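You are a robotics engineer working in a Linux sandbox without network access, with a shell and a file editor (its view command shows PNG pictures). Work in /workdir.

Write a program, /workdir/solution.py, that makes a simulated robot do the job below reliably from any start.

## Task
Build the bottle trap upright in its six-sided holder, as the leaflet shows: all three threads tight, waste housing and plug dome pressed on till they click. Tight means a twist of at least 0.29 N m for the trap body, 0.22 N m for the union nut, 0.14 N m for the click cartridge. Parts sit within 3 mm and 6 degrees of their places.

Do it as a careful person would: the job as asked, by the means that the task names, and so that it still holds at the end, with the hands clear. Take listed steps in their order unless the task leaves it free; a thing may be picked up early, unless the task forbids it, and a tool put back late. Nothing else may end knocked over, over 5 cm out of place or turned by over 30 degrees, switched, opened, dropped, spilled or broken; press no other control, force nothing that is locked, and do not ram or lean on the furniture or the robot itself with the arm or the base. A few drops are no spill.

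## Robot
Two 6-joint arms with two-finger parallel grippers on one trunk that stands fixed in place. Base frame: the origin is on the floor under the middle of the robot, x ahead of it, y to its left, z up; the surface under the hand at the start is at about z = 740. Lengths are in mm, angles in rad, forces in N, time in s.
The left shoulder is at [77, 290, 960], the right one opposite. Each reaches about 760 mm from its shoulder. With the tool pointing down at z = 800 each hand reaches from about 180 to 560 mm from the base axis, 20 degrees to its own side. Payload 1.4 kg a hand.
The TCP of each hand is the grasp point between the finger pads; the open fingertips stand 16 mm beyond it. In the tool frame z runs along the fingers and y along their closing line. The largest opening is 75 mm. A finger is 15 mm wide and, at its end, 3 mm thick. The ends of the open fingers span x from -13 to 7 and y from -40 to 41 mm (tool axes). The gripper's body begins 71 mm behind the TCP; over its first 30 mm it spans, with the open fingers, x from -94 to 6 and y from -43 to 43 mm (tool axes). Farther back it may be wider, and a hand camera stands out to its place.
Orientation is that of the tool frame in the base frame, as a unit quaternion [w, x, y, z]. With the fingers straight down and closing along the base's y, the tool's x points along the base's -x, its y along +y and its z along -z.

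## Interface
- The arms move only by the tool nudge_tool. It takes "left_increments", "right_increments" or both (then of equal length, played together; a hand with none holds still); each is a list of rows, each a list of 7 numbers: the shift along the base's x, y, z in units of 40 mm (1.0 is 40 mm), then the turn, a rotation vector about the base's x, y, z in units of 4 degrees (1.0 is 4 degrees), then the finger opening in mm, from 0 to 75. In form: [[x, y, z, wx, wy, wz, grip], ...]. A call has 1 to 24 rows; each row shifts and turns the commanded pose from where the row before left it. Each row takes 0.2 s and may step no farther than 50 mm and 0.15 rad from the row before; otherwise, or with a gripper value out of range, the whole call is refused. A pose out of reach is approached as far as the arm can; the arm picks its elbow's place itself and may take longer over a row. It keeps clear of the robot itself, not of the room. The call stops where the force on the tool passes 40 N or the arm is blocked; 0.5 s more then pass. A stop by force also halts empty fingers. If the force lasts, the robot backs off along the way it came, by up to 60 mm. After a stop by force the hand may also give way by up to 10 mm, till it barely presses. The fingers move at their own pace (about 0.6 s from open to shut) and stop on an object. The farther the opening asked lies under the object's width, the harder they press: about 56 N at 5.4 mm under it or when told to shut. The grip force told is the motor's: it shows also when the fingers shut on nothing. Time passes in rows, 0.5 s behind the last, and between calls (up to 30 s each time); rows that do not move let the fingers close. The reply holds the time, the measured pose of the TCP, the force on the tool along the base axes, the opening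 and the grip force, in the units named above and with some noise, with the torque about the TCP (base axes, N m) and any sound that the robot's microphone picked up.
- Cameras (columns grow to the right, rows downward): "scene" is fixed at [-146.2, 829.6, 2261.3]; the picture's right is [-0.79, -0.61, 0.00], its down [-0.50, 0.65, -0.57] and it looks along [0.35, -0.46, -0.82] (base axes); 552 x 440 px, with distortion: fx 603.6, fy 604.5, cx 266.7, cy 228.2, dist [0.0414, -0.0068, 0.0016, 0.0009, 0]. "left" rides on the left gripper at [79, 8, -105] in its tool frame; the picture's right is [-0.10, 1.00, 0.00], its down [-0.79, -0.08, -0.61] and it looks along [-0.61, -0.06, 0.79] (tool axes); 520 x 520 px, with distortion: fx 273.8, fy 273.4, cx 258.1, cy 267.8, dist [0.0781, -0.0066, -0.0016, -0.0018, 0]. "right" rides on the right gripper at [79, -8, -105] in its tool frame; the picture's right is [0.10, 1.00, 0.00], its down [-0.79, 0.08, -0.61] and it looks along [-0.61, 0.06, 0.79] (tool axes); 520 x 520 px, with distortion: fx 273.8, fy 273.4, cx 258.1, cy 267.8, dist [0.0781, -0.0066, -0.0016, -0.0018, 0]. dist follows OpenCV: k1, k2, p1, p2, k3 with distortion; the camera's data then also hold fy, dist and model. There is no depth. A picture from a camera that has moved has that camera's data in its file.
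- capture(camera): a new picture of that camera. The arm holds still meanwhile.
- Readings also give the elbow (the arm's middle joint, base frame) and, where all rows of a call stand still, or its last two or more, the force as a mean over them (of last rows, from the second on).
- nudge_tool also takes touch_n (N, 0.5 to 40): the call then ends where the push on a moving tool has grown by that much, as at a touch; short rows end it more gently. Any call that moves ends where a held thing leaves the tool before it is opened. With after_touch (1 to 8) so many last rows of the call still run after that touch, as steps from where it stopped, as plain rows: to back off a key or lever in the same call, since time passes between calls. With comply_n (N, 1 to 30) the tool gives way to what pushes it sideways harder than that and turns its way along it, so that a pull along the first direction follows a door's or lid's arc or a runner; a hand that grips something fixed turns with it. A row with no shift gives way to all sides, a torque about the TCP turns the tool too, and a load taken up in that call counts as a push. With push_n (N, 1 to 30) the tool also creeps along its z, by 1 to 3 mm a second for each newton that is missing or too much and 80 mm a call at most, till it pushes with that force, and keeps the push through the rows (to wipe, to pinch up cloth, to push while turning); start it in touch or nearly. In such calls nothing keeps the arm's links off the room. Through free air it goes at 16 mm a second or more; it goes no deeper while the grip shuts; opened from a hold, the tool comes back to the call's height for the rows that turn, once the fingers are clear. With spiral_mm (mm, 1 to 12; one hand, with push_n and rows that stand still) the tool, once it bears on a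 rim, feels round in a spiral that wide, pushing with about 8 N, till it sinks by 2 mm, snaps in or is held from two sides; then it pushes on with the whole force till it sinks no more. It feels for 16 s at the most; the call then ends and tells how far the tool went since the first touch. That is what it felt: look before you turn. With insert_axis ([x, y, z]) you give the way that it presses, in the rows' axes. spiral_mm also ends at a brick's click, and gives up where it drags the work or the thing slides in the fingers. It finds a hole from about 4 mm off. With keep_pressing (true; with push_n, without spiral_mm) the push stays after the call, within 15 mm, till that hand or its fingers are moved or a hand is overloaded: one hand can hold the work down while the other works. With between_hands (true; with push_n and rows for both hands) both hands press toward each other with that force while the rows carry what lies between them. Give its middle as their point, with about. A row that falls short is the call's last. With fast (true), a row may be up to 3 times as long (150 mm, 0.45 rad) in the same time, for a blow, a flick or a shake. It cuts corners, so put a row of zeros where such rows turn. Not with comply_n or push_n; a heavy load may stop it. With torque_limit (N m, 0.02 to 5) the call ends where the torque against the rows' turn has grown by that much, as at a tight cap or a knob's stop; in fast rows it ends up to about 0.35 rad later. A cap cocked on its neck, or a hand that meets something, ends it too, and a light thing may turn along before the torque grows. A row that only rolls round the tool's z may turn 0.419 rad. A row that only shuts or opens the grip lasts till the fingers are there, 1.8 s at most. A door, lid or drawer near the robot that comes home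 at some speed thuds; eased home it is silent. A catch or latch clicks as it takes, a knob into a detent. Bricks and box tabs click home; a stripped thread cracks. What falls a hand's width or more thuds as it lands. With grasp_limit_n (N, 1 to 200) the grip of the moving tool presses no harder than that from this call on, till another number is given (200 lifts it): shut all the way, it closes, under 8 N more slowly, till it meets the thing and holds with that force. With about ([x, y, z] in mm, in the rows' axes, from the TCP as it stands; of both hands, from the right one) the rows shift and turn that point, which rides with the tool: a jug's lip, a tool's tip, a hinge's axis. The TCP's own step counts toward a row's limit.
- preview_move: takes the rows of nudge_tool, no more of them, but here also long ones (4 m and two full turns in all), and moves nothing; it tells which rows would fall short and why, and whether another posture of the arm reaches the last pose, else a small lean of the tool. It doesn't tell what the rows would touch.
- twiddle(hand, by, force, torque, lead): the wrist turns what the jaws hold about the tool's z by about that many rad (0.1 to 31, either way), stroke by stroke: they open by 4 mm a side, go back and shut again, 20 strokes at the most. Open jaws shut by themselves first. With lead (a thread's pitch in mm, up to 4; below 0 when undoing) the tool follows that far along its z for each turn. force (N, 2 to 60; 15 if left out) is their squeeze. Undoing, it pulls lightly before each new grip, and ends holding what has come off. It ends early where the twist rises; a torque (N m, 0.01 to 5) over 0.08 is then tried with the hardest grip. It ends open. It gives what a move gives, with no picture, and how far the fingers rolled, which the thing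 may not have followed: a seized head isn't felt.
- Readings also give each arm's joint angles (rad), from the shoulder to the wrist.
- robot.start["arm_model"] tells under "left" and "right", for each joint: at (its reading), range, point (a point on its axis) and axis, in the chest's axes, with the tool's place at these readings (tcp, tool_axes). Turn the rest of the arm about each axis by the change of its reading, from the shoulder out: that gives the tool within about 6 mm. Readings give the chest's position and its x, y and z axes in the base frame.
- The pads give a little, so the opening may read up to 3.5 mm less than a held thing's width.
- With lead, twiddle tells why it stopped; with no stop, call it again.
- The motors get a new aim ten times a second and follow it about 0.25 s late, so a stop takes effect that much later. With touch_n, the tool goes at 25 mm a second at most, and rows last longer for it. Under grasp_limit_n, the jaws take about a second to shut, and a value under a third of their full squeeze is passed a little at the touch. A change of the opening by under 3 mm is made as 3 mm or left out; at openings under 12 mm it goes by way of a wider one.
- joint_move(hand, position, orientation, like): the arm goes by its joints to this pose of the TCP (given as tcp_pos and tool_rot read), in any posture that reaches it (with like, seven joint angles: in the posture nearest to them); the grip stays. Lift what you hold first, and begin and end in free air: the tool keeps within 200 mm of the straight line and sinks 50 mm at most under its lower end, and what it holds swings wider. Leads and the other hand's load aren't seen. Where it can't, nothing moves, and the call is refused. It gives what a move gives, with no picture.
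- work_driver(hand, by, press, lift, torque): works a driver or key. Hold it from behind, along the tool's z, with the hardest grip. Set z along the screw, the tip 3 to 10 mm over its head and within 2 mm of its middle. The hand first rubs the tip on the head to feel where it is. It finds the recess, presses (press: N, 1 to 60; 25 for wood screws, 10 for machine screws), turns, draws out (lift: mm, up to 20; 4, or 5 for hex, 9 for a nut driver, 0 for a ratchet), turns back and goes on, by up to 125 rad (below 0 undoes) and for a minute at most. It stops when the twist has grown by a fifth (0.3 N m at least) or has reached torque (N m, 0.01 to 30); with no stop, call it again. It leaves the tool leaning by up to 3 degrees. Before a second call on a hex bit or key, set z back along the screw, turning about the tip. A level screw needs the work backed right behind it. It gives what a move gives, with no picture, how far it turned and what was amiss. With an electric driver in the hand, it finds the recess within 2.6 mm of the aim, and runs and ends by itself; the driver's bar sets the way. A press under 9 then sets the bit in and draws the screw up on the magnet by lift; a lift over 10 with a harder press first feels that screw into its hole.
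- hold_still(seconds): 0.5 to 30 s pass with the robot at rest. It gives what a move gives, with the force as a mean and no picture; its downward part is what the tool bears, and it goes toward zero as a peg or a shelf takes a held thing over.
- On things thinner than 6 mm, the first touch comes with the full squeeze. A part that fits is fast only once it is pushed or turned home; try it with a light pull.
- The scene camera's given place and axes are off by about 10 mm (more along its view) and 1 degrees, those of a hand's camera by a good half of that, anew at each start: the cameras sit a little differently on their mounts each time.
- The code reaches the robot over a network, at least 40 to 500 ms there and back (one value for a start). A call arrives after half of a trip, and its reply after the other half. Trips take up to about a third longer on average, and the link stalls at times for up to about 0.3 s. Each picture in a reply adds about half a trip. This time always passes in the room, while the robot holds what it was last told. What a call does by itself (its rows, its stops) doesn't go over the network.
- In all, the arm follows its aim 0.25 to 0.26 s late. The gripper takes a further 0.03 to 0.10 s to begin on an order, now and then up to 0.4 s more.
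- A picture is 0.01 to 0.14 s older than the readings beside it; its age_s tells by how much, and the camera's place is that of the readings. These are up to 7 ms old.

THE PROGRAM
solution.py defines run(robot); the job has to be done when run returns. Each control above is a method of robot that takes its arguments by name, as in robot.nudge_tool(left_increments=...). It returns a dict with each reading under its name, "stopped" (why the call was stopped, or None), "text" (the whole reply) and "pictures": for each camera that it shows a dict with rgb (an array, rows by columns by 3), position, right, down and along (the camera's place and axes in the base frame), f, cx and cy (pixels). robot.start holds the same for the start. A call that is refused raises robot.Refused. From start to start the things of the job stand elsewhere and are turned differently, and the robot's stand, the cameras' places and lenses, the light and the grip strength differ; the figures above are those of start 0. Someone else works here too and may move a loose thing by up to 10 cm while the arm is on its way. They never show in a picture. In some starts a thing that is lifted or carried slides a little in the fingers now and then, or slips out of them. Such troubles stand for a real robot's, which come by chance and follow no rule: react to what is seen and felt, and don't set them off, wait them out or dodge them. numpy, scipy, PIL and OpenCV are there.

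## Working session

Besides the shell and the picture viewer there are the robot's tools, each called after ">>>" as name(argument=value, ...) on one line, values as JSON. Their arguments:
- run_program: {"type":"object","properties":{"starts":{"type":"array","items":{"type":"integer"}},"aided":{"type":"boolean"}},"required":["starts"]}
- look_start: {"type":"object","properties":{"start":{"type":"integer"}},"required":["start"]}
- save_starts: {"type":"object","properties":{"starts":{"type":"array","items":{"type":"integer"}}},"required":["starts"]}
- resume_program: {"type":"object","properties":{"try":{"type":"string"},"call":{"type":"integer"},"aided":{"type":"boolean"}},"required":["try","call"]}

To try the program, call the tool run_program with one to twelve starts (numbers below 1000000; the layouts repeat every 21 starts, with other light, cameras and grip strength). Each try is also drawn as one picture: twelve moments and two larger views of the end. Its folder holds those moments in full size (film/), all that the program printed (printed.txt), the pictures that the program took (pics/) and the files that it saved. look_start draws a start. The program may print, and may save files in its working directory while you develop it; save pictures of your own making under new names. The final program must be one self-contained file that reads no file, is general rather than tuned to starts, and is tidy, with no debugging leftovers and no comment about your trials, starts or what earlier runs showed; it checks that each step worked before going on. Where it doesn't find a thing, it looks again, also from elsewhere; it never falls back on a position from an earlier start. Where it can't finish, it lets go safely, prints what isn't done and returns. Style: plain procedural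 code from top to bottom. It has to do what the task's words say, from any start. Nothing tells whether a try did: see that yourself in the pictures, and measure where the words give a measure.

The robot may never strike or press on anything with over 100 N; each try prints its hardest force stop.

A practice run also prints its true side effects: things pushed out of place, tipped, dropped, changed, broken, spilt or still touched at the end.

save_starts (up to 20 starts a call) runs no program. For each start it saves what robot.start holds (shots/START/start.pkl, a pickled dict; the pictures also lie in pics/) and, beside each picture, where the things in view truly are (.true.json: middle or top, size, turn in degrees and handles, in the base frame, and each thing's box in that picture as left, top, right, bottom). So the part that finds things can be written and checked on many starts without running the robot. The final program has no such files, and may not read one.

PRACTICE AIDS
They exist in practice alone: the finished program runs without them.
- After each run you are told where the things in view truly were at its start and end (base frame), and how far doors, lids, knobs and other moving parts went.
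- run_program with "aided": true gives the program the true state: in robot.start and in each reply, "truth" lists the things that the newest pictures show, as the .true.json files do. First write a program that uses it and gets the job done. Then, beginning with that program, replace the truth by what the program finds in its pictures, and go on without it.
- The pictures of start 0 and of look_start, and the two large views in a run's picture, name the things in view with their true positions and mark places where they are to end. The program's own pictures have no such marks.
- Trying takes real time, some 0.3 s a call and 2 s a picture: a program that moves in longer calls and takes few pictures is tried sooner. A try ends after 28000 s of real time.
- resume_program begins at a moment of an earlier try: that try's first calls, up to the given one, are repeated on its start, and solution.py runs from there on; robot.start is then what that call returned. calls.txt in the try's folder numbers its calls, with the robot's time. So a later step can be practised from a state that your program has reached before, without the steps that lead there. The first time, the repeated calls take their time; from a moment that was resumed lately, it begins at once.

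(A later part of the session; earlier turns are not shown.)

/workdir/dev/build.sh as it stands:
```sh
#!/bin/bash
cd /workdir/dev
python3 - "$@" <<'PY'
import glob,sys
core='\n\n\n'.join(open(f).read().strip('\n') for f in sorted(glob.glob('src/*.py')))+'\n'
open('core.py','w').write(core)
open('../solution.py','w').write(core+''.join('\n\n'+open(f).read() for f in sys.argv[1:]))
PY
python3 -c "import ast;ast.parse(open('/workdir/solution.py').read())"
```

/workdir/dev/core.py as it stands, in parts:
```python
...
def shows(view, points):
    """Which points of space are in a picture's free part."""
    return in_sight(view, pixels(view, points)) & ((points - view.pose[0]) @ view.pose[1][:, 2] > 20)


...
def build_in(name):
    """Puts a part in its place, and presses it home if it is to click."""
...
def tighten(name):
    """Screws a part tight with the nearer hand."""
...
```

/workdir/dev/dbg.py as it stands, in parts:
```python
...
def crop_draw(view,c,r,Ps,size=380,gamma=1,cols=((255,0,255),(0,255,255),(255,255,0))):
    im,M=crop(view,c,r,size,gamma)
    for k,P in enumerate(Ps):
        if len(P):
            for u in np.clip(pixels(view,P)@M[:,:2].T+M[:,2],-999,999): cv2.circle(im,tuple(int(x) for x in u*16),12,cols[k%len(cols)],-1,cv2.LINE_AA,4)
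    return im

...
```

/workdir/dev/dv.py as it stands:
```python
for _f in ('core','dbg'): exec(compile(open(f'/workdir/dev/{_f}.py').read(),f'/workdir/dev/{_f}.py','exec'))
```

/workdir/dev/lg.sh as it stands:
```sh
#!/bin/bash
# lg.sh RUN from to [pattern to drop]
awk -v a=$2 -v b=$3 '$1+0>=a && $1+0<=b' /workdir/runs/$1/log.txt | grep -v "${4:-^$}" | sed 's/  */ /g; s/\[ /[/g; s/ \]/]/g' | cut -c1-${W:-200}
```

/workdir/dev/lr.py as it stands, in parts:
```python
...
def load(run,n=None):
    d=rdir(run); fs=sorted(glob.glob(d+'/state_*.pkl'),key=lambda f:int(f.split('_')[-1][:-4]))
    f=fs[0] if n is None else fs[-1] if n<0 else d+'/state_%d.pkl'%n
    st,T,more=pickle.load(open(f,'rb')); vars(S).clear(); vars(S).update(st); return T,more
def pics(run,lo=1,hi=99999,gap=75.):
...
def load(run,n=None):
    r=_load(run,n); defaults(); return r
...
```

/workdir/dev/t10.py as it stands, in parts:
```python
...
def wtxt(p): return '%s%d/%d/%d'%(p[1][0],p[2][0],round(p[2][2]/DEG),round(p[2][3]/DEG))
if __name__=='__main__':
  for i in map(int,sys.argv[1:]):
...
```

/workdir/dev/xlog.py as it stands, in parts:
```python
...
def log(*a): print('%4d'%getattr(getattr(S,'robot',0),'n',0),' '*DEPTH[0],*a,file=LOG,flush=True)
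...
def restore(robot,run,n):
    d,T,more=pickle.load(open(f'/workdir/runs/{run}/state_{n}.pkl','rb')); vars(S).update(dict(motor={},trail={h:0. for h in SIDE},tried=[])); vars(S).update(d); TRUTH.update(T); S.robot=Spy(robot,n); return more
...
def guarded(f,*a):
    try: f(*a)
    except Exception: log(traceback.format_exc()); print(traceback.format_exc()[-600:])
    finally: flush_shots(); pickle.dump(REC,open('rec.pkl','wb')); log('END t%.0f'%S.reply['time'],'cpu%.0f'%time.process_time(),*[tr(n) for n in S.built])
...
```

```bash
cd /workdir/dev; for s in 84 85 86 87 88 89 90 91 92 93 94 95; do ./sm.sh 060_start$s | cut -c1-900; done
```

```text
060_start84 | 85 CUP TR@108 | 108 CUP FIND@108 TR@154 | 154 CUP FIND@154 TR@198 | 198 CUP FIND@198 mv:cup TR@202 | 202 CUP mv:cup TR@202 | 202 CUP mv:cup TR@202 | END 204 cpu391
060_start85 | 85 CUP TR@103 | 103 CUP FIND@103 L s.75 | 170 SEAL s.44 s.44 | 227 BODY TR@243 | 243 BODY FIND@243 L s.58 727deg s.78 | 343 TUBE TR@363 | 363 TUBE FIND@363 L s.64 | 417 WASHER !438 TR@438 | 438 WASHER FIND@438 mv:washer l9 F!477 F!479 F!481 F!482 F!483 F!485 F!486 F!487 F!488 F!489 F!490 miss@491 F!495 F!497 F!499 F!501 F!504 F!505 F!507 F!508 miss@509 mv:washer miss@517 mv:washer F!521 F!523 F!525 F!527 F!531 l11 L s.66 | 610 NUT l58 l59 L s.68 736deg s.80 | 813 HOUSING !835 TR@835 | 835 HOUSING FIND@835 mv:housing miss@858 mv:housing L L click s.64 | 955 GASKET F!971 !979 TR@979 | 979 GASKET FIND@979 TR@1014 l5 | 1031 GASKET miss@1039 miss@1048 s.59 s.60 | 1076 STRAINER !1091 TR@1091 | 1091 STRAINER FIND@1091 L s.61 | 1154 CARTRIDGE mv:cartridge l7 TR@1193 | 1193 CARTRIDGE FIND@1193 L s.59 !1377 1541deg s.68 | 1441 DOME TR@1466 | 1466 DOME FIND@1466 l2 L click s.53 | END 
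060_start86 | 85 CUP L s.68 | 133 SEAL TR@156 | 156 SEAL FIND@156 mv:seal l8 F!211 F!213 F!215 F!218 F!219 F!221 F!222 F!224 miss@227 F!231 F!234 F!237 F!240 F!243 F!245 s.53 s.54 | 273 BODY TR@287 | 287 BODY FIND@287 L s.43 736deg s.57 | 407 TUBE !433 TR@433 | 433 TUBE FIND@433 mv:tube L L s.63 | 520 WASHER !549 TR@549 | 549 WASHER FIND@549 mv:washer l8 F!588 F!589 F!590 F!591 F!592 F!593 F!594 F!596 F!597 F!598 F!599 F!600 F!601 l2 l2 L s.51 | 685 NUT !705 TR@705 | 705 NUT FIND@705 L s.70 735deg s.63 | 826 HOUSING !855 TR@855 | 855 HOUSING FIND@855 L NOCLICK NOCLICK TR@957 L | 978 HOUSING L NOCLICK NOCLICK TR@1079 L | 1096 HOUSING L NOCLICK NOCLICK TR@1192 L | 1210 HOUSING L NOCLICK NOCLICK TR@1308 L | 1329 HOUSING L NOCLICK NOCLICK TR@1437 L | END 1459 cpu291
060_start87 | 87 CUP mv:cartridge l10 TR@135 | 135 CUP FIND@135 !157 TR@157 | 157 CUP FIND@157 mv:cup L l5 L s.71 | 263 SEAL s.47 s.47 | 294 BODY mv:body l10 L s.68 735deg s.65 | 420 TUBE TR@442 | 442 TUBE FIND@442 mv:tube TR@446 | 446 TUBE mv:tube TR@446 | 446 TUBE mv:tube TR@446 | 446 TUBE mv:tube TR@446 | 446 TUBE mv:tube TR@446 | END 447 cpu159
060_start88 | 86 CUP TR@101 | 101 CUP FIND@101 L s.71 | 165 SEAL TR@184 | 184 SEAL FIND@184 miss@209 s.38 s.41 | 251 BODY TR@270 | 270 BODY FIND@270 L s.59 735deg s.64 | 376 TUBE !392 TR@392 | 392 TUBE FIND@392 mv:tube l11 L s.50 | 488 WASHER !509 TR@509 | 509 WASHER FIND@509 mv:washer TR@513 | 513 WASHER mv:washer TR@513 | 513 WASHER mv:washer TR@513 | 513 WASHER mv:washer TR@513 | 513 WASHER mv:washer TR@513 | END 515 cpu191
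060_start89 | 93 CUP mv:strainer L TR@155 | 155 CUP FIND@155 mv:cup TR@162 | 162 CUP mv:cup TR@162 | 162 CUP mv:cup TR@162 | 162 CUP mv:cup TR@162 | 162 CUP mv:cup TR@162 | END 163 cpu110
060_start90 | 85 CUP !98 TR@98 | 98 CUP FIND@98 mv:cup l11 l5 l4 l5 L s.73 | 264 SEAL TR@279 | 279 SEAL FIND@279 mv:seal l9 s.53 s.52 | 362 BODY mv:body miss@378 mv:body l10 L s.73 732deg s.68 | 526 TUBE !547 TR@547 | 547 TUBE FIND@547 mv:tube FIND@555 TR@602 | 602 TUBE FIND@602 mv:tube FIND@610 miss@658 mv:tube TR@658 | 658 TUBE mv:tube TR@658 | 658 TUBE mv:tube TR@658 | 658 TUBE mv:tube TR@658 | END 661 cpu329
060_start91 | 85 CUP L s.74 | 142 SEAL !161 TR@161 | 161 SEAL FIND@161 s.50 s.50 | 215 BODY TR@241 | 241 BODY FIND@241 mv:body l11 L s.66 733deg s.68 | 383 TUBE L s.60 | 453 WASHER !476 TR@476 | 476 WASHER FIND@476 mv:washer L F!520 F!522 F!524 F!527 F!529 F!531 L s.73 | 582 NUT TR@614 | 614 NUT FIND@614 L s.72 732deg s.77 | 739 HOUSING L click s.66 | 807 GASKET !831 TR@831 | 831 GASKET FIND@831 s.54 s.54 | 877 STRAINER L s.66 | 931 CARTRIDGE mv:cartridge L FIND@977 miss@984 !1003 TR@1003 | 1003 CARTRIDGE FIND@1003 mv:cartridge l8 L s.63 1495deg s.48 | 1224 DOME mv:dome l8 !1283 TR@1283 | 1283 DOME FIND@1283 L click s.56 | END 1360 cpu251
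060_start92 | 88 CUP l7 L s.67 | 154 SEAL !174 TR@174 | 174 SEAL FIND@174 mv:seal F!184 F!187 F!189 F!192 F!193 F!194 F!196 F!199 F!200 F!202 F!203 l11 miss@232 F!240 F!243 F!246 F!248 F!250 s.44 PR L s.42 PR L s.50 PR l9 s.39 | 337 BODY L s.69 741deg s.61 | 447 TUBE !467 TR@467 | 467 TUBE FIND@467 mv:tube TR@471 | 471 TUBE mv:tube TR@471 | 471 TUBE mv:tube TR@471 | 471 TUBE mv:tube TR@471 | 471 TUBE mv:tube TR@471 | END 472 cpu144
060_start93 | 85 CUP mv:cartridge l9 TR@136 | 136 CUP FIND@136 mv:cup l10 L s.71 | 242 SEAL TR@269 | 269 SEAL FIND@269 mv:seal l9 F!310 miss@313 F!319 F!321 F!322 F!324 miss@326 FIND@330 miss@338 F!344 F!346 F!347 F!349 F!352 F!353 F!354 F!355 F!356 F!357 miss@358 s.49 s.50 | 397 BODY mv:body l9 TR@458 | 458 BODY FIND@458 !482 TR@482 | 482 BODY FIND@482 !504 TR@504 | 504 BODY FIND@504 L s.58 735deg s.64 | 615 TUBE L s.55 | 664 WASHER !685 TR@685 | 685 WASHER FIND@685 mv:washer l10 L s.72 | 769 NUT TR@785 | 785 NUT FIND@785 TR@830 | 830 NUT FIND@830 TR@874 | 874 NUT FIND@874 TR@918 | 918 NUT FIND@918 TR@962 | 962 NUT FIND@962 TR@1006 | END 1008 cpu550
060_start94 | 85 CUP TR@101 | 101 CUP FIND@101 mv:cup L l6 l6 l8 l5 L s.51 s.36 s.43 s.29 TR@274 | 274 CUP l7 l7 l6 l8 l7 l6 l6 TR@458 l11 | 476 CUP l7 l6 l7 l7 l7 l8 l6 TR@660 L | 678 CUP l6 l6 l6 l7 l7 l6 l7 TR@846 L | 864 CUP l6 l5 l6 l6 l6 l7 l5 TR@1070 L | END 1089 cpu232
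060_start95 | 85 CUP !99 TR@99 | 99 CUP FIND@99 mv:cup FIND@105 miss@111 L s.74 | 173 SEAL TR@194 | 194 SEAL FIND@194 s.53 s.52 | 238 BODY TR@258 | 258 BODY FIND@258 L s.70 733deg s.62 | 361 TUBE !383 TR@383 | 383 TUBE FIND@383 mv:tube L L s.57 s.58 | 489 WASHER l2 L s.82 | 566 NUT FIND@570 miss@577 !599 TR@599 | 599 NUT FIND@599 L s.75 736deg s.64 | 726 HOUSING !746 TR@746 | 746 HOUSING FIND@746 mv:housing TR@750 | 750 HOUSING mv:housing TR@750 | 750 HOUSING mv:housing TR@750 | 750 HOUSING mv:housing TR@750 | 750 HOUSING mv:housing TR@750 | END 751 cpu223
```

```bash
cd /workdir/dev && for s in 84 85 86 87 88 89 90 91 92 93 94 95; do grep -h "DROPPED\|found again" ../runs/060_start$s/log.txt | sed 's/  */ /g; s/\[ /[/g' | awk -v s=$s '/DROPPED/{d=$0; next} {if(d){sub(/DROPPED/,"",d); sub(/^ *[0-9]+ found again/,"",$0); print s, d, "->", $0; d=""}}' | sed 's/\.0//g; s/T\[[a-z]* /T/' | cut -c1-130; done
```

```text
84  108  cup 3 6 [513. -4. 830.] ->  [710. 161. 770.] [0. -1. -01] T[532, -55] yaw -41 tilt 22 z [742, 825]]
85  103  cup 2 7 [530. 62. 834.] ->  [546. 116. 739.] [0. 01 1. ] T[547, 115] yaw -150 tilt 0 z [740, 798]]
85  243  body 8 19 [411. -129. 955.] ->  [349. -193. 772.] [0.99 09 -06] T[386, -198] yaw -85 tilt 92 z [725, 808]]
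85  363  tube 2 12 [589. 215. 926.] ->  [592. 271. 739.] [0. 0. 1.] T[594, 270] yaw 168 tilt 0 z [740, 840]]
85  438  washer 2 11 [538. -178. 915.] ->  [544. -215. 740.] [0. 0. 1.] T[544, -216] yaw -95 tilt 0 z [740, 748]]
85  835  housing 3 11 [515. 154. 967.] ->  [500. 315. 788.] [-0. 0. -1.] T[503, 314] yaw 110 tilt 180 z [740, 789]]
85  979  gasket 4 12 [414. -74. 976.] ->  [473. -65. 747.] [-0. -0. 1.] T[473, -66] yaw 160 tilt 169 z [738, 761]]
85 1091  strainer 3 13 [416. 64. 981.] ->  [471. 125. 740.] [0. 0. 1.] T[472, 124] yaw -130 tilt 0 z [740, 762]]
85 1193  cartridge 1 27 [333. -497. 838.] ->  [328. -471. 753.] [-08 -1. 0. ] T[326, -499] yaw -6 tilt 90 z [736, 767]]
85 1466  dome 3 15 [637. -228. 903.] ->  [655. -283. 742.] [0. 0. 1.] T[656, -284] yaw 33 tilt 0 z [740, 762]]
86  156  seal 2 8 [477. 23. 842.] ->  [488. 5. 740.] [-0. 0. 1.] T[486, 7] yaw -75 tilt 9 z [739, 754]]
86  287  body 9 21 [419. 87. 879.] ->  [400. -75. 771.] [-04 1. -05] T[398, -37] yaw 174 tilt 92 z [730, 822]]
86  433  tube 2 7 [525. 163. 981.] ->  [624. 134. 754.] [-0.69 0.72 -0. ] T[592, 170] yaw 44 tilt 90 z [736, 776]]
86  549  washer 1 12 [475. -88. 932.] ->  [523. -71. 740.] [-0. 0. 1.] T[526, -70] yaw 13 tilt 180 z [740, 748]]
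86  705  nut 4 18 [492. 380. 1023.] ->  [568. 385. 739.] [0. 0. 1.] T[571, 385] yaw 95 tilt 0 z [740, 764]]
86  855  housing 6 13 [565. 203. 981.] ->  [589. 236. 738.] [0. 0. 1.] T[592, 235] yaw -27 tilt 0 z [740, 789]]
87  135  cup 1 6 [463. -175. 835.] ->  [436. -137. 740.] [-0. 0. 1.] T[437, -136] yaw 110 tilt 0 z [740, 798]]
87  442  tube 2 8 [545. -159. 958.] ->  [714. -284. 757.] [0.59 0.81 -01] T[468, -98] yaw 81 tilt 90 z [735, 777]]
88  101  cup 1 4 [514. 102. 832.] ->  [547. 168. 747.] [01 0. 1. ] T[548, 167] yaw -73 tilt 0 z [748, 806]]
88  184  seal 3 8 [520. 82. 848.] ->  [489. -23. 746.] [0. 0. 1.] T[493, -19] yaw 63 tilt 165 z [738, 761]]
88  270  body 11 26 [464. 339. 898.] ->  [458. 312. 740.] [0. 0. 1.] T[453, 316] yaw 143 tilt 0 z [740, 812]]
88  392  tube 6 10 [530. 132. 988.] ->  [569. 187. 755.] [0.95 0.31 -01] T[618, 200] yaw 107 tilt 90 z [733, 779]]
88  509  washer 1 12 [478. -99. 932.] ->  [499. -115. 744.] [0. 0. 1.] T[499, -116] yaw -83 tilt 180 z [746, 754]]
89  155  cup 3 8 [511. -239. 828.] ->  [443. -234. 796.] [0. -0. -1.] T[436, -250] yaw 78 tilt 179 z [740, 800]]
90  98  cup 7 14 [511. 51. 904.] ->  [499. 65. 767.] [-06 -1. 01] T[495, 40] yaw 157 tilt 72 z [725, 816]]
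90  279  seal 2 7 [492. -97. 844.] ->  [492. -161. 741.] [-0. 0. 1.] T[489, -160] yaw -135 tilt 14 z [738, 760]]
90  547  tube 5 9 [525. -20. 978.] ->  [702. -151. 756.] [-0.88 -0.47 0. ] T[550, 126] yaw 149 tilt 90 z [738, 774]]
91  161  seal 4 10 [519. -48. 856.] ->  [484. -74. 745.] [0. -0. 1.] T[484, -69] yaw -118 tilt 15 z [739, 760]]
91  241  body 5 22 [602. 134. 853.] ->  [587. 5. 770.] [0.72 0.69 -04] T[620, 22] yaw -48 tilt 92 z [725, 808]]
91  476  washer 3 10 [519. -79. 939.] ->  [555. -174. 738.] [0. 0. 1.] T[554, -172] yaw 53 tilt 0 z [740, 748]]
91  614  nut 1 16 [641. 381. 857.] ->  [644. 441. 740.] [0. 0. 1.] T[648, 442] yaw -13 tilt 0 z [740, 764]]
91  831  gasket 2 21 [386. -285. 931.] ->  [357. -301. 741.] [0. 0. 1.] T[357, -301] yaw 107 tilt 0 z [740, 748]]
91 1003  cartridge 12 22 [557. -81. 1003.] ->  [677. -224. 751.] [0.76 -0.65 -0. ] T[704, -244] yaw 48 tilt 90 z [736, 767]]
91 1283  dome 1 20 [372. -15. 915.] ->  [456. -8. 739.] [-0. -0. 1.] T[454, -7] yaw 142 tilt 0 z [740, 762]]
92  174  seal 1 11 [485. -252. 869.] ->  [391. -287. 739.] [0. 0. 1.] T[392, -288] yaw -73 tilt 180 z [740, 744]]
92  467  tube 4 18 [574. -40. 1083.] ->  [621. 9. 754.] [0.73 0.69 -01] T[661, 45] yaw 133 tilt 90 z [738, 774]]
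93  136  cup 3 6 [512. 101. 834.] ->  [475. 213. 767.] [-0.93 0.37 02] T[449, 225] yaw 68 tilt 90 z [731, 805]]
93  269  seal 1 10 [503. 73. 889.] ->  [478. -2. 739.] [0. -0. 1.] T[478, 0] yaw -96 tilt 0 z [740, 744]]
93  458  body 9 21 [368. 117. 879.] ->  [229. 242. 771.] [0.46 0.89 -05] T[238, 277] yaw 154 tilt 92 z [725, 808]]
93  685  washer 2 11 [482. -55. 955.] ->  [596. -82. 738.] [0. 0. 1.] T[598, -80] yaw 150 tilt 0 z [740, 748]]
94  101  cup 2 5 [511. 102. 833.] ->  [374. 52. 767.] [0.96 -0.29 -0. ] T[404, 47] yaw -116 tilt 90 z [734, 802]]
95  99  cup 2 10 [470. 182. 935.] ->  [658. 240. 799.] [-0. 0. -1.] T[644, 271] yaw -162 tilt 0 z [740, 798]]
95  194  seal 1 19 [412. -136. 919.] ->  [452. -105. 755.] [-0. 0. 1.] T[453, -103] yaw -81 tilt 17 z [746, 774]]
95  258  body 2 23 [503. 396. 857.] ->  [479. 549. 769.] [-0. -1. -05] T[472, 512] yaw 179 tilt 92 z [725, 808]]
95  383  tube 3 7 [497. 112. 988.] ->  [421. 163. 756.] [-0.84 0.54 0. ] T[379, 188] yaw -124 tilt 90 z [734, 778]]
95  599  nut 3 14 [594. 203. 1006.] ->  [660. 196. 737.] [0. -0. 1.] T[661, 196] yaw 30 tilt 0 z [740, 764]]
95  746  housing 5 15 [596. 292. 1031.] ->  [782. 329. 785.] [-0. -0. -1.] T[783, 329] yaw 80 tilt 180 z [740, 789]]
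```

```bash
cd /workdir/dev && W=190 ./lg.sh 060_start86 660 980 'reg \|send' | grep -v "resting\|see tube" | cut -c1-175 | head -44; tail -1 ../runs/060_start86/log.txt | cut -c1-600
```

```text
 660 see washer 0.63(0.46)/111 moved [-0. 0.1 -0.3] at [2. 0. 186.4] lean [0.3 -0.3] T[washer [521.0, 101.0] yaw -23.0 tilt 179 z [926.0, 935.0]]
 680 lowered 57.0 of 55.0 at [515.7 94.3 881.2] lag [-0.8 -0.8 0.3] F [0.0, 0.8, 1.2] T [-0.03, 0.07, 0.0] gap 40.2
 683 ===== check_seat washer right t994 cpu218
 685 see washer 0.51(0.49)/158 moved [2.3 -0.2 -0.9] at [2.3 -0.2 131.1] lean [1.6 -0.6] T[washer [522.0, 100.0] yaw -23.0 tilt 180 z [868.0, 876.0]]
 685 SEAT washer 0.51 [2.3 -0.2 -0.9] [1.6 -0.6]
 685 ===== build_in nut t994 cpu219
 685 direct nut 130 1.00
 685 take nut left 0 [0. 30. 0.] q2 1.97
 704 held nut 0.44/162 [-0.5 0. -0.] [0. 0. -0.] gap 51.4 T[nut [484.0, 350.0] yaw 89.0 tilt 0 z [791.0, 815.0]]
 704 taken True gap 51.4
 704 ===== put_in nut left t1022 cpu223
 705 !! None heard: thud
 705 DROPPED nut 4 18 [492. 380. 1023.]
 705 TROUBLE the nut was dropped
 705 ===== build_in nut t1025 cpu223
 705 FIND AGAIN nut [492. 380. 1023.] T[nut [571.0, 385.0] yaw 95.0 tilt 0 z [740.0, 764.0]]
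 709 found 2 missing [] nut 0.42[568. 385. 751.]
 709 found again [568. 385. 739.] [0. 0. 1.] T[nut [571.0, 385.0] yaw 95.0 tilt 0 z [740.0, 764.0]]
 709 direct nut 93 1.00
 709 take nut left 0 [15. 30. 0.] q2 1.55
 724 held nut 0.52/160 [-0.1 0. -1.] [-0. 1.5 0.] gap 50.4 T[nut [557.0, 382.0] yaw 94.0 tilt 0 z [792.0, 816.0]]
 724 taken True gap 50.4
 724 ===== put_in nut left t1049 cpu230
 727 watch right [435. -45. 1022.]
 729 see nut 0.62(0.53)/232 moved [-0.1 0.4 0.1] at [-2.8 1.4 205.8] lean [0.3 -0.4] T[nut [516.0, 101.0] yaw 56.0 tilt 1 z [946.0, 971.0]]
 734 see nut 0.59(0.52)/232 moved [0.1 0.8 -0.4] at [0.5 1.1 190.6] lean [-1.7 0.8] T[nut [520.0, 101.0] yaw 56.0 tilt 3 z [932.0, 959.0]]
 737 see nut 0.60(0.53)/228 moved [-0.1 0.4 -0.1] at [1.5 0.6 186.5] lean [-1.1 0.8] T[nut [520.0, 100.0] yaw 56.0 tilt 3 z [925.0, 952.0]]
 759 lowered 64.1 of 64.0 at [516.5 100.8 880.3] lag [0.6 -1.2 -4.6] F [-0.1, -0.5, 7.8] T [0.05, 0.18, 0.04] gap 50.4
 762 ===== check_seat nut left t1089 cpu233
 764 see nut 0.70(0.65)/233 moved [0.4 0.2 -0.6] at [0.4 0.2 133.4] lean [1.2 0.] T[nut [520.0, 100.0] yaw 56.0 tilt 0 z [862.0, 886.0]]
 764 SEAT nut 0.70 [0.4 0.2 5.4] [1.2 0.]
 764 ===== tighten nut t1089 cpu234
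 765 strokes [22. 36. -84.]
 825 screwed nut 735
 825 ===== check_seat nut left t1213 cpu236
 826 see nut 0.63(0.63)/119 moved [0.6 0.3 -1.5] at [0.6 0.3 126.5] lean [1.7 0.6] T[nut [520.0, 100.0] yaw 50.0 tilt 0 z [856.0, 880.0]]
 826 SEAT nut 0.63 [0.6 0.3 -1.5] [1.7 0.6]
 826 ===== build_in housing t1213 cpu237
 826 direct housing 26 0.62
 826 take housing left 0 [15. 43. 0.] q2 0.80
 854 held housing 0.67/193 [-4. -0.1 -1.3] [0. 0.6 -0.] gap 56.3 T[housing [688.0, 380.0] yaw -10.0 tilt 0 z [788.0, 838.0]]
 854 taken True gap 56.3
 854 ===== put_in housing left t1245 cpu243
 855 !! None heard: thud
1459  END t1854 cpu291 T[cup [520.0, 100.0] yaw 32.0 tilt 0 z [748.0, 806.0]] T[seal [520.0, 101.0] yaw 3.0 tilt 0 z [792.0, 796.0]] T[body [512.0, 97.0] yaw -161.0 tilt 0 z [796.0, 868.0]] T[tube [519.0, 101.0] yaw -130.0 tilt 180 z [824.0, 924.0]] T[washer [519.0, 100.0] yaw -30.0 tilt 180 z [868.0, 876.0]] T[nut [520.0, 100.0] yaw 56.0 tilt 0 z [856.0, 880.0]]
```

```bash
cd /workdir/dev && W=190 ./lg.sh 060_start86 880 960 'reg \|send' | grep -v "resting" | cut -c1-175 | head -44; grep -v "^truly\|^$" ../runs/060_start86/printed.txt | head -20; ls ../runs/060_start86 | grep -v "^s[0-9]\|^state"
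```

```text
 882 watch right [454. -8. 979.]
 884 see tube 0.60(0.59)/123 moved [1. 0.1 -1.] at [1. 0.1 183.] lean [0.8 -0.2] T[tube [520.0, 100.0] yaw -134.0 tilt 180 z [824.0, 924.0]]
 884 see housing 0.55(0.52)/323 moved [-1.1 0.8 0.6] at [-4.2 -2.2 202.] lean [0.9 0.] T[housing [515.0, 97.0] yaw -51.0 tilt 0 z [943.0, 992.0]]
 888 see tube 0.63(0.63)/112 moved [-0. -0. -0.] at [1. 0.1 182.9] lean [0.8 -0.2] T[tube [520.0, 100.0] yaw -134.0 tilt 180 z [824.0, 924.0]]
 888 see housing 0.58(0.52)/316 moved [0.4 0. 0.1] at [1.7 0.1 193.4] lean [0.8 -0.] T[housing [521.0, 100.0] yaw -51.0 tilt 1 z [934.0, 984.0]]
 895 see tube 0.66(0.64)/95 moved [-0.3 0.2 -0.2] at [0.7 0.2 182.7] lean [0.8 -0.3] T[tube [520.0, 100.0] yaw -134.0 tilt 180 z [824.0, 924.0]]
 895 see housing 0.57(0.52)/312 moved [0.3 0.7 0.7] at [1.1 0.6 188.3] lean [0.7 0.] T[housing [520.0, 100.0] yaw -51.0 tilt 1 z [929.0, 979.0]]
 905 lowered 17.4 of 17.0 at [515.8 100.6 954.9] lag [-1.1 2.1 -2.9] F [-0.1, 0.2, 2.7] T [-0.06, 0.08, 0.03] gap 56.7
 929 pressed False at [514.9 101. 954.8] lag [0.7 -0.2 0.] F [6.4, -2.8, 2.1] T [0.05, 0.04, -0.03] gap 56.7
 957 pressed False at [514.3 102.1 953.6] lag [0.1 -1.2 1.2] F [5.5, -3.2, 1.3] T [0.03, 0.05, -0.02] gap 56.3
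 957 TROUBLE the housing doesn't click
the seal was dropped: trying again
the body was dropped: trying again
the tube was dropped: trying again
the washer was dropped: trying again
the nut was dropped: trying again
the housing was dropped: trying again
the housing doesn't click: trying again
the housing doesn't click: trying again
the housing doesn't click: trying again
the housing doesn't click: trying again
Stopped, as the housing doesn't click. Not done: housing, gasket, strainer, cartridge, dome
calls.txt
film
film.png
log.txt
pics
printed.txt
rec.pkl
solution.py
```

```bash
cd /workdir/dev && export OMP_NUM_THREADS=1; for s in 88 95 85 91 93; do tail -1 ../runs/060_start$s/log.txt | grep -o "T\[\(tube\|washer\)[^T]*" | tr '\n' ' '; echo; done; python3 - <<'E'
import pickle
R=pickle.load(open('/workdir/runs/060_start86/rec.pkl','rb'))
print([ (r[1],r[4]['left'][0][2],round(r[2]['left'][0][2],1)) for r in R if r[0]=='n' and 930<=r[1]<=950])
E
ls ../shots/0 ../shots/0/pics; cat ../shots/0/pics/*scene*true.json | head -c 1500; ls *.png | head -50
```

```text
T[tube [520.0, 100.0] yaw 23.0 tilt 0 z [824.0, 924.0]] 
T[tube [520.0, 100.0] yaw 11.0 tilt 0 z [824.0, 924.0]]  T[washer [520.0, 100.0] yaw -75.0 tilt 0 z [868.0, 876.0]]  
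T[tube [519.0, 0.0] yaw 126.0 tilt 0 z [824.0, 924.0]]  T[washer [520.0, 1.0] yaw -24.0 tilt 0 z [868.0, 876.0]]  
T[tube [519.0, 51.0] yaw 159.0 tilt 0 z [824.0, 924.0]]  T[washer [519.0, 51.0] yaw 84.0 tilt 0 z [868.0, 876.0]]  
T[tube [520.0, 100.0] yaw -140.0 tilt 0 z [824.0, 924.0]]  T[washer [521.0, 100.0] yaw -173.0 tilt 0 z [868.0, 876.0]] 
[(930, 5.6, np.float64(958.5)), (931, 1.7, np.float64(957.8)), (932, 9.2, np.float64(957.3)), (933, 8.4, np.float64(956.6)), (934, 10.9, np.float64(955.7)), (935, 12.1, np.float64(955.0)), (936, 15.8, np.float64(954.7)), (937, 17.6, np.float64(954.0)), (938, 16.9, np.float64(953.2)), (939, 18.9, np.float64(951.7)), (940, 21.1, np.float64(950.9)), (941, 23.2, np.float64(950.6)), (942, 22.8, np.float64(948.4)), (943, 24.9, np.float64(946.3)), (944, 26.3, np.float64(945.0)), (945, 26.3, np.float64(944.4)), (946, 27.5, np.float64(943.5)), (947, 30.1, np.float64(942.9)), (948, 31.7, np.float64(942.3)), (949, 33.8, np.float64(941.6)), (950, 37.7, np.float64(937.9))]
../shots/0:
pics
start.pkl

../shots/0/pics:
000_left.json
000_left.png
000_left.true.json
000_right.json
000_right.png
000_right.true.json
000_scene.json
000_scene.png
000_scene.true.json
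{"time_s": 0.0, "things": [{"name": "trap cup", "centre": [625.0, -140.0, 769.0], "size": [56.0, 56.0, 58.0], "yaw": -100.0, "tilt": 0, "foot_top_z": [740.0, 798.0], "box": [247, 172, 261, 192]}, {"name": "cup seal", "centre": [465.0, -167.0, 756.0], "size": [60.0, 60.0, 4.0], "yaw": -90.0, "tilt": 0, "foot_top_z": [754.0, 758.0], "box": [299, 198, 311, 211]}, {"name": "dip tube", "centre": [521.0, 242.0, 790.0], "size": [32.0, 32.0, 100.0], "yaw": -168.0, "tilt": 0, "foot_top_z": [740.0, 840.0], "box": [194, 266, 208, 294]}, {"name": "cone washer", "centre": [465.0, -246.0, 758.0], "size": [41.0, 41.0, 8.0], "yaw": -94.0, "tilt": 0, "foot_top_z": [754.0, 762.0], "box": [309, 183, 322, 194]}, {"name": "basin gasket", "centre": [527.0, -456.0, 744.0], "size": [58.0, 58.0, 8.0], "yaw": 50.0, "tilt": 0, "foot_top_z": [740.0, 748.0]}, {"name": "waste strainer", "centre": [648.0, -352.0, 751.0], "size": [60.0, 60.0, 22.0], "yaw": -124.0, "tilt": 0, "foot_top_z": [740.0, 762.0], "box": [280, 137, 297, 151]}, {"name": "trap body", "centre": [323.0, 280.0, 766.0], "size": [77.0, 60.0, 72.0], "yaw": -175.0, "tilt": 92, "foot_top_z": [725.0, 806.0], "box": [233, 314, 264, 347]}, {"name": "union nut", "centre": [422.0, -81.0, 752.0], "size": [52.0, 52.0, 24.0], "yaw": -147.0, "tilt": 0, "foot_top_z": [740.0, 764.0]}, {"name": "waste housing", "centre": [505.0, 324.0, 764.0], "size": [58.0, 58.0, 49.0], "yaw": 59.0, "tilt": 0, "foot_top_z": [740.0, 789.0], "box": [175, 295, 197, 320]}, {a.png
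a1.png
a3.png
a4.png
a8.png
b.png
m0.png
m12.png
m18.png
m6.png
```

```bash
cd /workdir/dev && export OMP_NUM_THREADS=1; grep -n "tube" ../runs/060_start86/log.txt | grep -v "see nut\|see washer\|holder" | sed 's/  */ /g' | cut -c1-170 | head -32
```

```text
1: 85 found 40 missing [] cup 0.66[344. 482. 770.] seal 0.83[459. -67. 756.] body 0.66[357. 139. 769.] tube 0.41[498. 250. 791.] washer 0.77[ 464. -136. 759.] nut 0.46[49
184: 407 ===== build_in tube t669 cpu166
185: 407 direct tube 153 0.99
186: 407 take tube left 0 [ 0. 30. 0.] q2 1.89
187: 410 resting tube 14 0.31/138 [ 1.2 -0.6 -1. ] [ 0.1 -0. 0. ] T[tube [500.0, 250.0] yaw -41.0 tilt 0 z [740.0, 840.0]]
188: 418 resting tube 4 0.35/136 [-0.8 2.9 -1.5] [-0.1 -0. -0. ] T[tube [500.0, 250.0] yaw -41.0 tilt 0 z [740.0, 840.0]]
189: 422 resting tube 4 0.31/136 [ 0. -0.5 -0.2] [ 0. -0. -0.] T[tube [500.0, 250.0] yaw -41.0 tilt 0 z [740.0, 840.0]]
190: 432 held tube 0.48/136 [-1.2 -0.1 2.5] [-0.1 1.4 0.1] gap 30.8 T[tube [483.0, 252.0] yaw -42.0 tilt 1 z [789.0, 889.0]]
192: 432 ===== put_in tube left t695 cpu171
194: 433 DROPPED tube 2 7 [525. 163. 981.]
195: 433 TROUBLE the tube was dropped
196: 433 ===== build_in tube t697 cpu171
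197: 433 FIND AGAIN tube [525. 163. 981.] T[tube [590.0, 169.0] yaw 44.0 tilt 90 z [735.0, 778.0]]
198: 437 found 2 missing [] tube 0.56[589. 170. 753.]
199: 437 found again [624. 134. 754.] [-0.69 0.72 -0. ] T[tube [592.0, 170.0] yaw 44.0 tilt 90 z [736.0, 776.0]]
200: 437 direct tube 20 0.00
201: 437 ===== shift_part tube t701 cpu181
202: 437 move tube 0.74 [399. 448. 756.]
203: 437 take tube left 0 [ 90. -54. 0.] q2 1.56
204: 440 resting tube 14 0.50/136 [ 7.5 -3.4 -2.7] [-0.1 -0.1 0.9] T[tube [592.0, 170.0] yaw 44.0 tilt 90 z [736.0, 776.0]]
205: 444 resting tube 4 0.54/136 [-4.4 -0.4 -1. ] [ 0.2 0.2 -0.2] T[tube [592.0, 170.0] yaw 44.0 tilt 90 z [736.0, 776.0]]
206: 445 resting tube 4 0.56/135 [-0.6 0.6 -0.1] [0.2 0.2 0.1] T[tube [592.0, 170.0] yaw 44.0 tilt 90 z [736.0, 776.0]]
207: 449 held tube 0.42/143 [-1.6 -0. -2. ] [-0. 1.6 -0. ] gap 30.4 T[tube [580.0, 180.0] yaw 44.0 tilt 91 z [779.0, 820.0]]
210: 464 resting tube 20 0.43/136 [ 4.6 1.3 -1.9] [-0.3 -0.4 0.8] T[tube [360.0, 480.0] yaw 50.0 tilt 90 z [738.0, 775.0]]
211: 464 direct tube 93 0.49
212: 464 take tube left 0 [-90. 54. 0.] q2 2.03
213: 467 resting tube 14 0.61/121 [-6.8 2.6 -0.3] [ 0.4 0.5 -1.7] T[tube [360.0, 480.0] yaw 50.0 tilt 90 z [738.0, 775.0]]
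214: 472 resting tube 4 0.69/100 [ 0.5 -0.6 -0.4] [ 0. 0. -0.4] T[tube [360.0, 480.0] yaw 50.0 tilt 90 z [738.0, 775.0]]
215: 477 held tube 0.36/100 [ 0.3 -0. 1.3] [-0. 0. 0.] gap 30.4 T[tube [348.0, 489.0] yaw 49.0 tilt 90 z [783.0, 823.0]]
217: 477 ===== put_in tube left t758 cpu187
222: 483 see tube 0.68(0.64)/189 moved [-0.6 1.3 0.5] at [ -7.4 0.2 147.8] lean [ 0.1 -0.6] T[tube [512.0, 99.0] yaw -129.0 tilt 179 z [887.0, 988.0]]
226: 487 see tube 0.67(0.60)/187 moved [ 0.6 0.9 -0.6] at [ 0.4 1. 135.9] lean [0. 0.1] T[tube [520.0, 101.0] yaw -129.0 tilt 178 z [876.0, 977.0]]
```

```bash
cd /workdir/dev && export OMP_NUM_THREADS=1; cat > t35.py <<'E'
exec(open('lr.py').read())
import sys
# t35.py RUN state x,y,z r k k k ... : raw crops round a point
run,st=sys.argv[1],int(sys.argv[2]); c=np.array(list(map(float,sys.argv[3].split(',')))); r=float(sys.argv[4]); ks=list(map(int,sys.argv[5:]))
load(run,st)
V=[v for v in pics(run,min(ks),max(ks)) if v.k in ks]; ims=[]
for v in V:
    im=crop_draw(v,c,r,[],size=400); cv2.putText(im,'%d %s'%(v.k,v.hand[0]),(3,14),0,.5,(255,255,0),1); ims.append(im)
while len(ims)%4: ims.append(0*ims[0])
cv2.imwrite('a.png',np.vstack([np.hstack(ims[k:k+4]) for k in range(0,len(ims),4)])[...,::-1])
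E
python3 t35.py 060_start86 433 592,170,756 62 435 437 440 444; cp a.png a1.png; python3 t35.py 060_start86 433 520,100,915 45 883 884 887 888; cp a.png a3.png; grep -n "see tube" ../runs/060_start85/log.txt | tail -2 | cut -c1-40; python3 -c "
import cv2,numpy as np
cv2.imwrite('a.png',np.vstack([cv2.imread('a1.png'),cv2.imread('a3.png')]))"
```

```text
438: 918    see tube 0.72(0.69)/113 move
442: 922    see tube 0.74(0.62)/96 moved
```

View /workdir/dev/a.png

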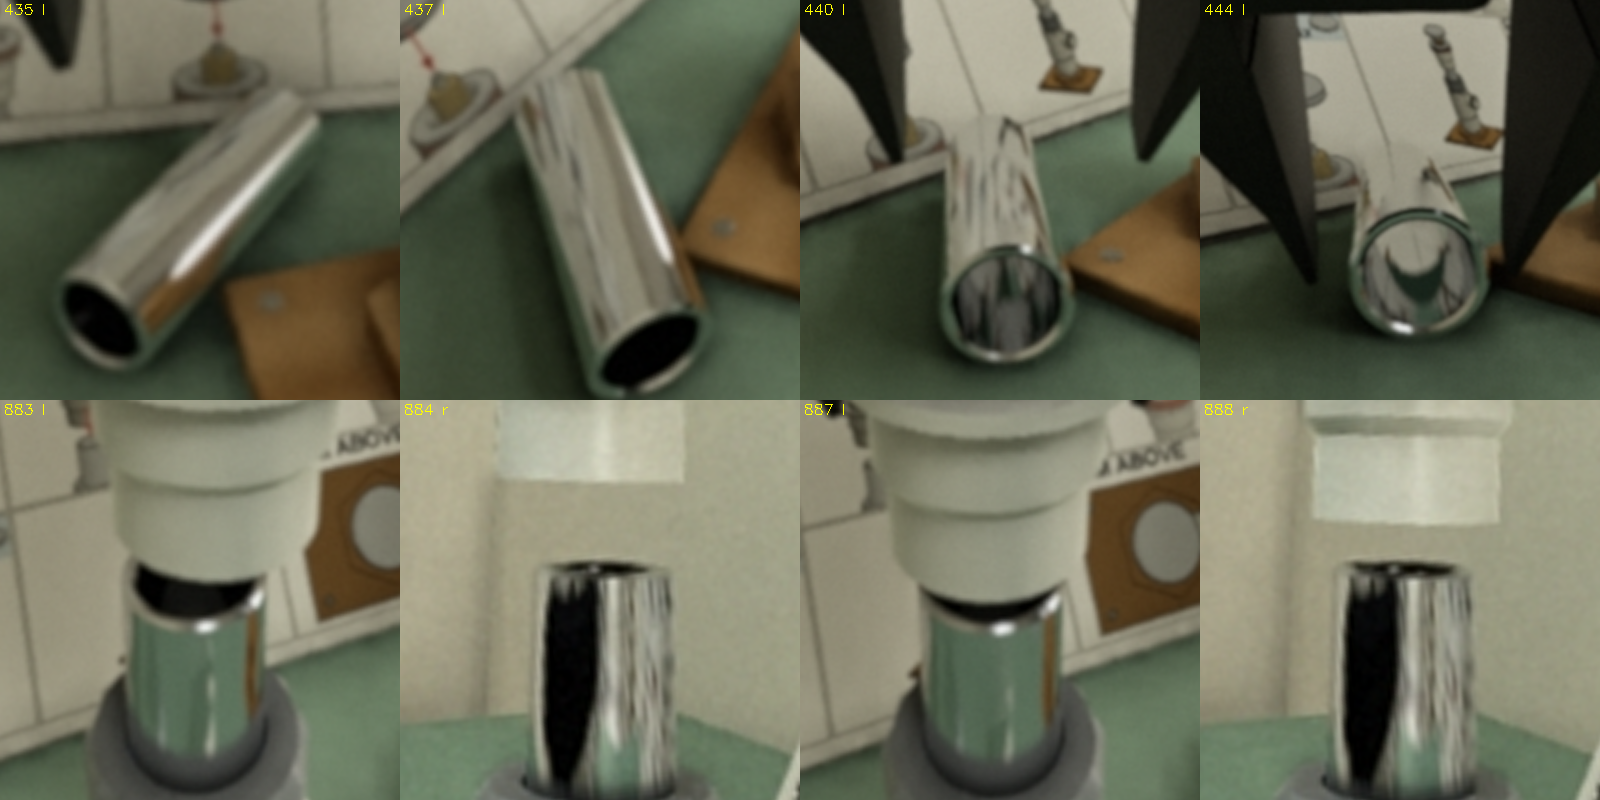

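```bash
cd /workdir/dev && cat > r1.py <<'E'
def main(robot):
    more=restore(robot,'060_start86',520)
    build_in('washer'); build_in('nut'); tighten('nut'); build_in('housing')
def run(robot): guarded(main,robot)
E
./build.sh xlog.py r1.py
```

```text
(no output)
```

>>> resume_program(try="060_start86", call=520, aided=true)

```text
start 86: the program ran to its end; ended at 1214 s after 339 calls; force stops 14, the hardest at 51 N; side effects: bt valve is still touched; picture: runs/061_start86/film.png
truly, at the start (base frame, mm): trap cup middle [345.0, 480.0, 769.0], turned 66.0 degrees; cup seal middle [460.0, -67.0, 756.0], turned -90.0 degrees; dip tube middle [500.0, 250.0, 790.0], turned -41.0 degrees; cone washer middle [465.0, -135.0, 758.0], turned -90.0 degrees; basin gasket middle [271.0, -179.0, 744.0], turned 97.0 degrees; waste strainer middle [773.0, -229.0, 751.0], turned -117.0 degrees; trap body middle [365.0, 134.0, 766.0], turned -43.0 degrees; union nut middle [499.0, 351.0, 752.0], turned 89.0 degrees; waste housing middle [709.0, 383.0, 764.0], turned -10.0 degrees; click cartridge middle [545.0, -31.0, 751.0], turned -23.0 degrees; plug dome middle [347.0, -50.0, 751.0], turned -135.0 degrees
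truly, at the end (base frame, mm): trap cup middle [521.0, 100.0, 778.0], turned 29.0 degrees; cup seal middle [521.0, 100.0, 795.0], turned 0.0 degrees; dip tube middle [525.0, 97.0, 875.0], turned -138.0 degrees; basin gasket middle [271.0, -179.0, 744.0], turned 97.0 degrees; trap body middle [514.0, 96.0, 833.0], turned -164.0 degrees; union nut middle [523.0, 98.0, 869.0], turned 62.0 degrees; waste housing middle [526.0, 96.0, 933.0], turned -48.0 degrees; click cartridge middle [545.0, -31.0, 751.0], turned -23.0 degrees; plug dome middle [346.0, -50.0, 751.0], turned -136.0 degrees; leaflet middle [736.0, 59.0, 873.0], turned -96.0 degrees
Traceback (most recent call last):
  File "solution.py", line 2237, in guarded
    try: f(*a)
         ~^^^^
  File "solution.py", line 2245, in main
    build_in('washer'); build_in('nut'); tighten('nut'); build_in('housing')
                                                         ~~~~~~~~^^^^^^^^^^^
  File "solution.py", line 2190, in g
    try: r=f(*a,**k)
           ~^^^^^^^^
  File "solution.py", line 2071, in build_in
    raise Trouble(f"the {name} doesn't click")
<run_path>.Trouble: the housing doesn't click
```

```bash
cd /workdir/dev; ./sm.sh 061_start86; tail -1 ../runs/061_start86/log.txt | grep -o "T\[\(tube\|washer\|housing\)[^T]*"
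```

```text
061_start86 | 520 WASHER L s.63 | 581 NUT l22 l52 L s.67 737deg s.58 | 765 HOUSING L NOCLICK !859 NOCLICK TR@859 | END 859 cpu37
T[tube [525.0, 97.0] yaw -138.0 tilt 178 z [824.0, 925.0]] 
T[washer [524.0, 98.0] yaw -71.0 tilt 2 z [867.0, 878.0]] 
```

```bash
cd /workdir/dev && export OMP_NUM_THREADS=1; grep -n "see tube" ../runs/060_start9[135]/log.txt | awk '{print $1,$2}' | tr '\n' ' ' | sed 's/..\/runs\///g; s/\/log.txt:[0-9]*://g'; python3 t35.py 060_start86 520 520,100,915 24 883 884 887 888; cp a.png a1.png; python3 t35.py 060_start85 835 520,0,915 24 917 918 921 922; cp a.png a3.png;  python3 -c "
import cv2,numpy as np
cv2.imwrite('a.png',np.vstack([cv2.imread('a1.png'),cv2.imread('a3.png')]))"
```

```text
060_start91 416 060_start91 425 060_start91 430 060_start91 433 060_start91 453 060_start91 541 060_start91 549 060_start91 553 060_start91 560 060_start91 644 060_start91 649 060_start91 652 060_start91 760 060_start91 764 060_start91 769 060_start91 774 060_start93 636 060_start93 639 060_start93 644 060_start93 664 060_start93 736 060_start93 739 060_start93 742 060_start95 455 060_start95 458 060_start95 461 060_start95 466 060_start95 486 060_start95 489 060_start95 518 060_start95 521 060_start95 524 060_start95 536 060_start95 539 060_start95 542 060_start95 625 060_start95 630 060_start95 633 
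```

View /workdir/dev/a.png

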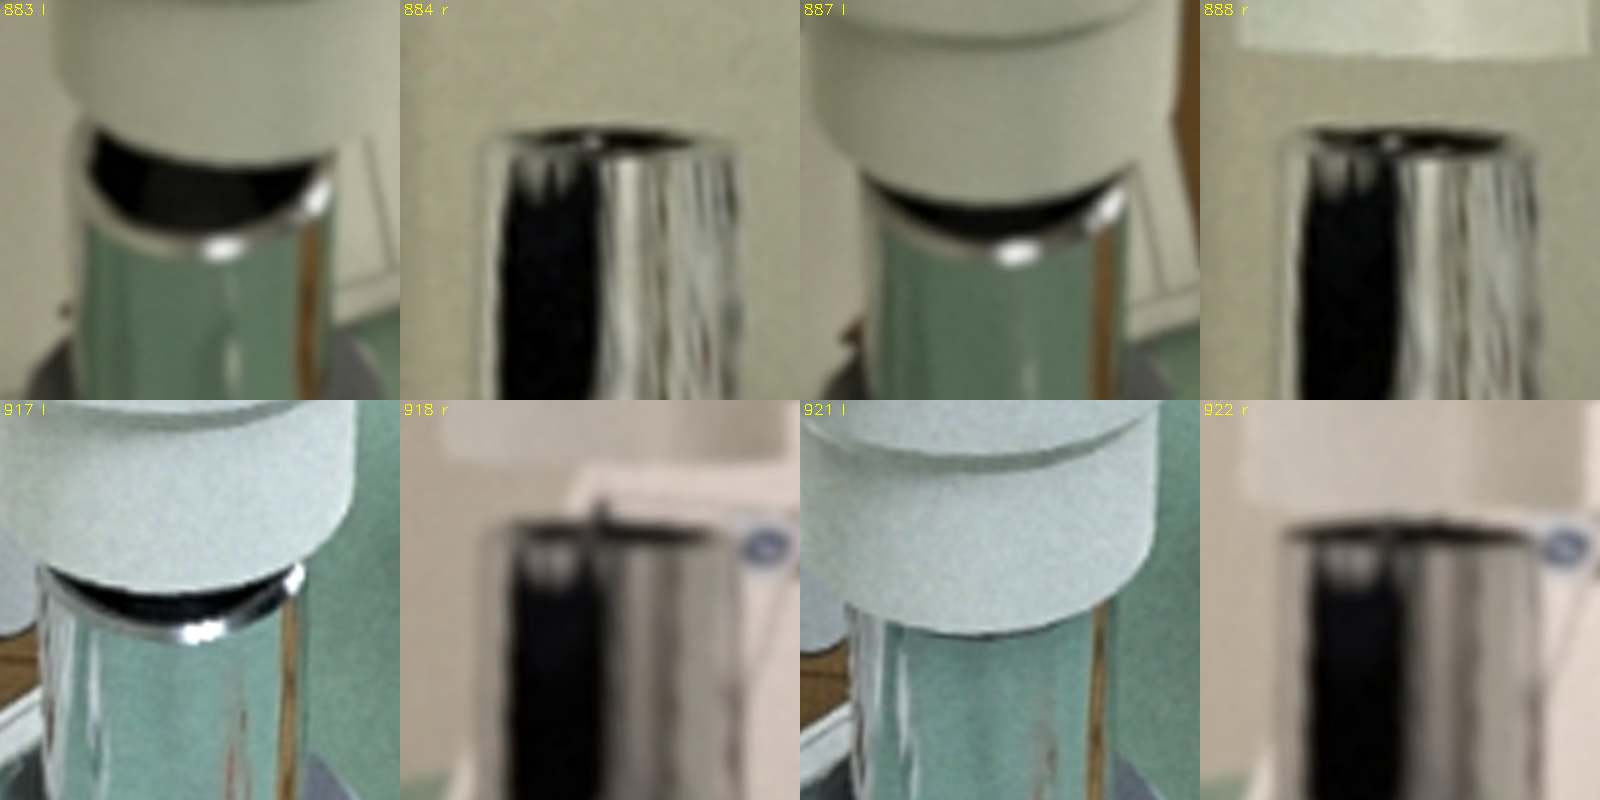

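```bash
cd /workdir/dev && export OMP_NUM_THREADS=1
cat > t36.py <<'E'
exec(open('lr.py').read())
import sys,re
def cases(pats=('060_*','055_*','052_*')):
    out=[]
    for pat in pats:
      for d in sorted(glob.glob('/workdir/runs/'+pat)):
        run=d.split('/')[-1]; L=open(d+'/log.txt').read().split('\n')
        for i,l in enumerate(L):
            if 'FIND AGAIN' in l and ('dropped' in L[i-2] or 'slipped' in L[i-2]):
                k=int(l.split()[0]); name=l.split()[3]
                near=np.array(re.search(r'\[([^\]]*)\]',l).group(1).split(),float)
                ends=[int(m.split()[0]) for m in L[i+1:i+5] if m.split()[1:2]==['found']]
                later=[m for m in L[i+1:] if 'T[%s '%name in m]
                t=re.search(r'T\[\w+ \[(.*?), (.*?)\] yaw (.*?) tilt (.*?) z \[(.*?), (.*?)\]',later[0] if later else l)
                out.append(SimpleNamespace(run=run,k=k,name=name,near=near,ends=sorted(set(ends)),t=np.array(t.groups(),float)))
    return out
if __name__=='__main__':
    ims=[]
    for c in cases():
        if '%s:%d'%(c.run[-2:],c.k) in sys.argv[1:]:
            load(c.run,c.k); V=pics(c.run,c.k+1,c.ends[-1]); mid=np.r_[c.t[:2],c.t[4:].mean()]
            print(c.run,c.name,c.near,c.t,[v.k for v in V])
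            for v in ([v for v in V if shows(v,mid[None])[0]]+V)[:3]:
                im=crop_draw(v,mid,80,[],size=260); cv2.putText(im,'%s %d'%(c.run[-2:],v.k),(3,14),0,.5,(255,255,0),1); ims.append(im)
    while len(ims)%6: ims.append(0*ims[0])
    cv2.imwrite('a.png',np.vstack([np.hstack(ims[k:k+6]) for k in range(0,len(ims),6)])[...,::-1])
E
python3 t36.py 84:108 87:442 90:547 93:785 88:509 89:155 92:467 95:746 95:99
```

```text
060_start84 cup [513.  -4. 830.] [532. -55. -41.  22. 742. 825.] [112, 114, 116, 118, 120, 122, 124, 126, 128, 130, 132, 134, 136, 138, 140, 142, 144, 146, 148, 150, 152, 154]
060_start87 tube [ 545. -159.  958.] [468. -98.  81.  90. 735. 777.] [444, 446]
060_start88 washer [478. -99. 932.] [ 499. -116.  -83.  180.  746.  754.] [511, 513]
060_start89 cup [ 511. -239.  828.] [ 436. -250.   78.  179.  740.  800.] [160, 162]
060_start90 tube [525. -20. 978.] [550. 126. 149.  90. 738. 774.] [549, 551]
060_start92 tube [ 574.  -40. 1083.] [661.  45. 133.  90. 738. 774.] [469, 471]
060_start93 nut [511. 443. 878.] [ 471.  452. -174.    0.  740.  764.] [787, 789, 791, 793, 795, 797, 799, 801, 803, 805, 807, 809, 811, 813, 816, 818, 820, 822, 824, 826, 828, 830]
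060_start95 cup [470. 182. 935.] [ 644.  271. -162.    0.  740.  798.] [101, 103]
060_start95 housing [ 596.  292. 1031.] [783. 329.  80. 180. 740. 789.] [748, 750]
```

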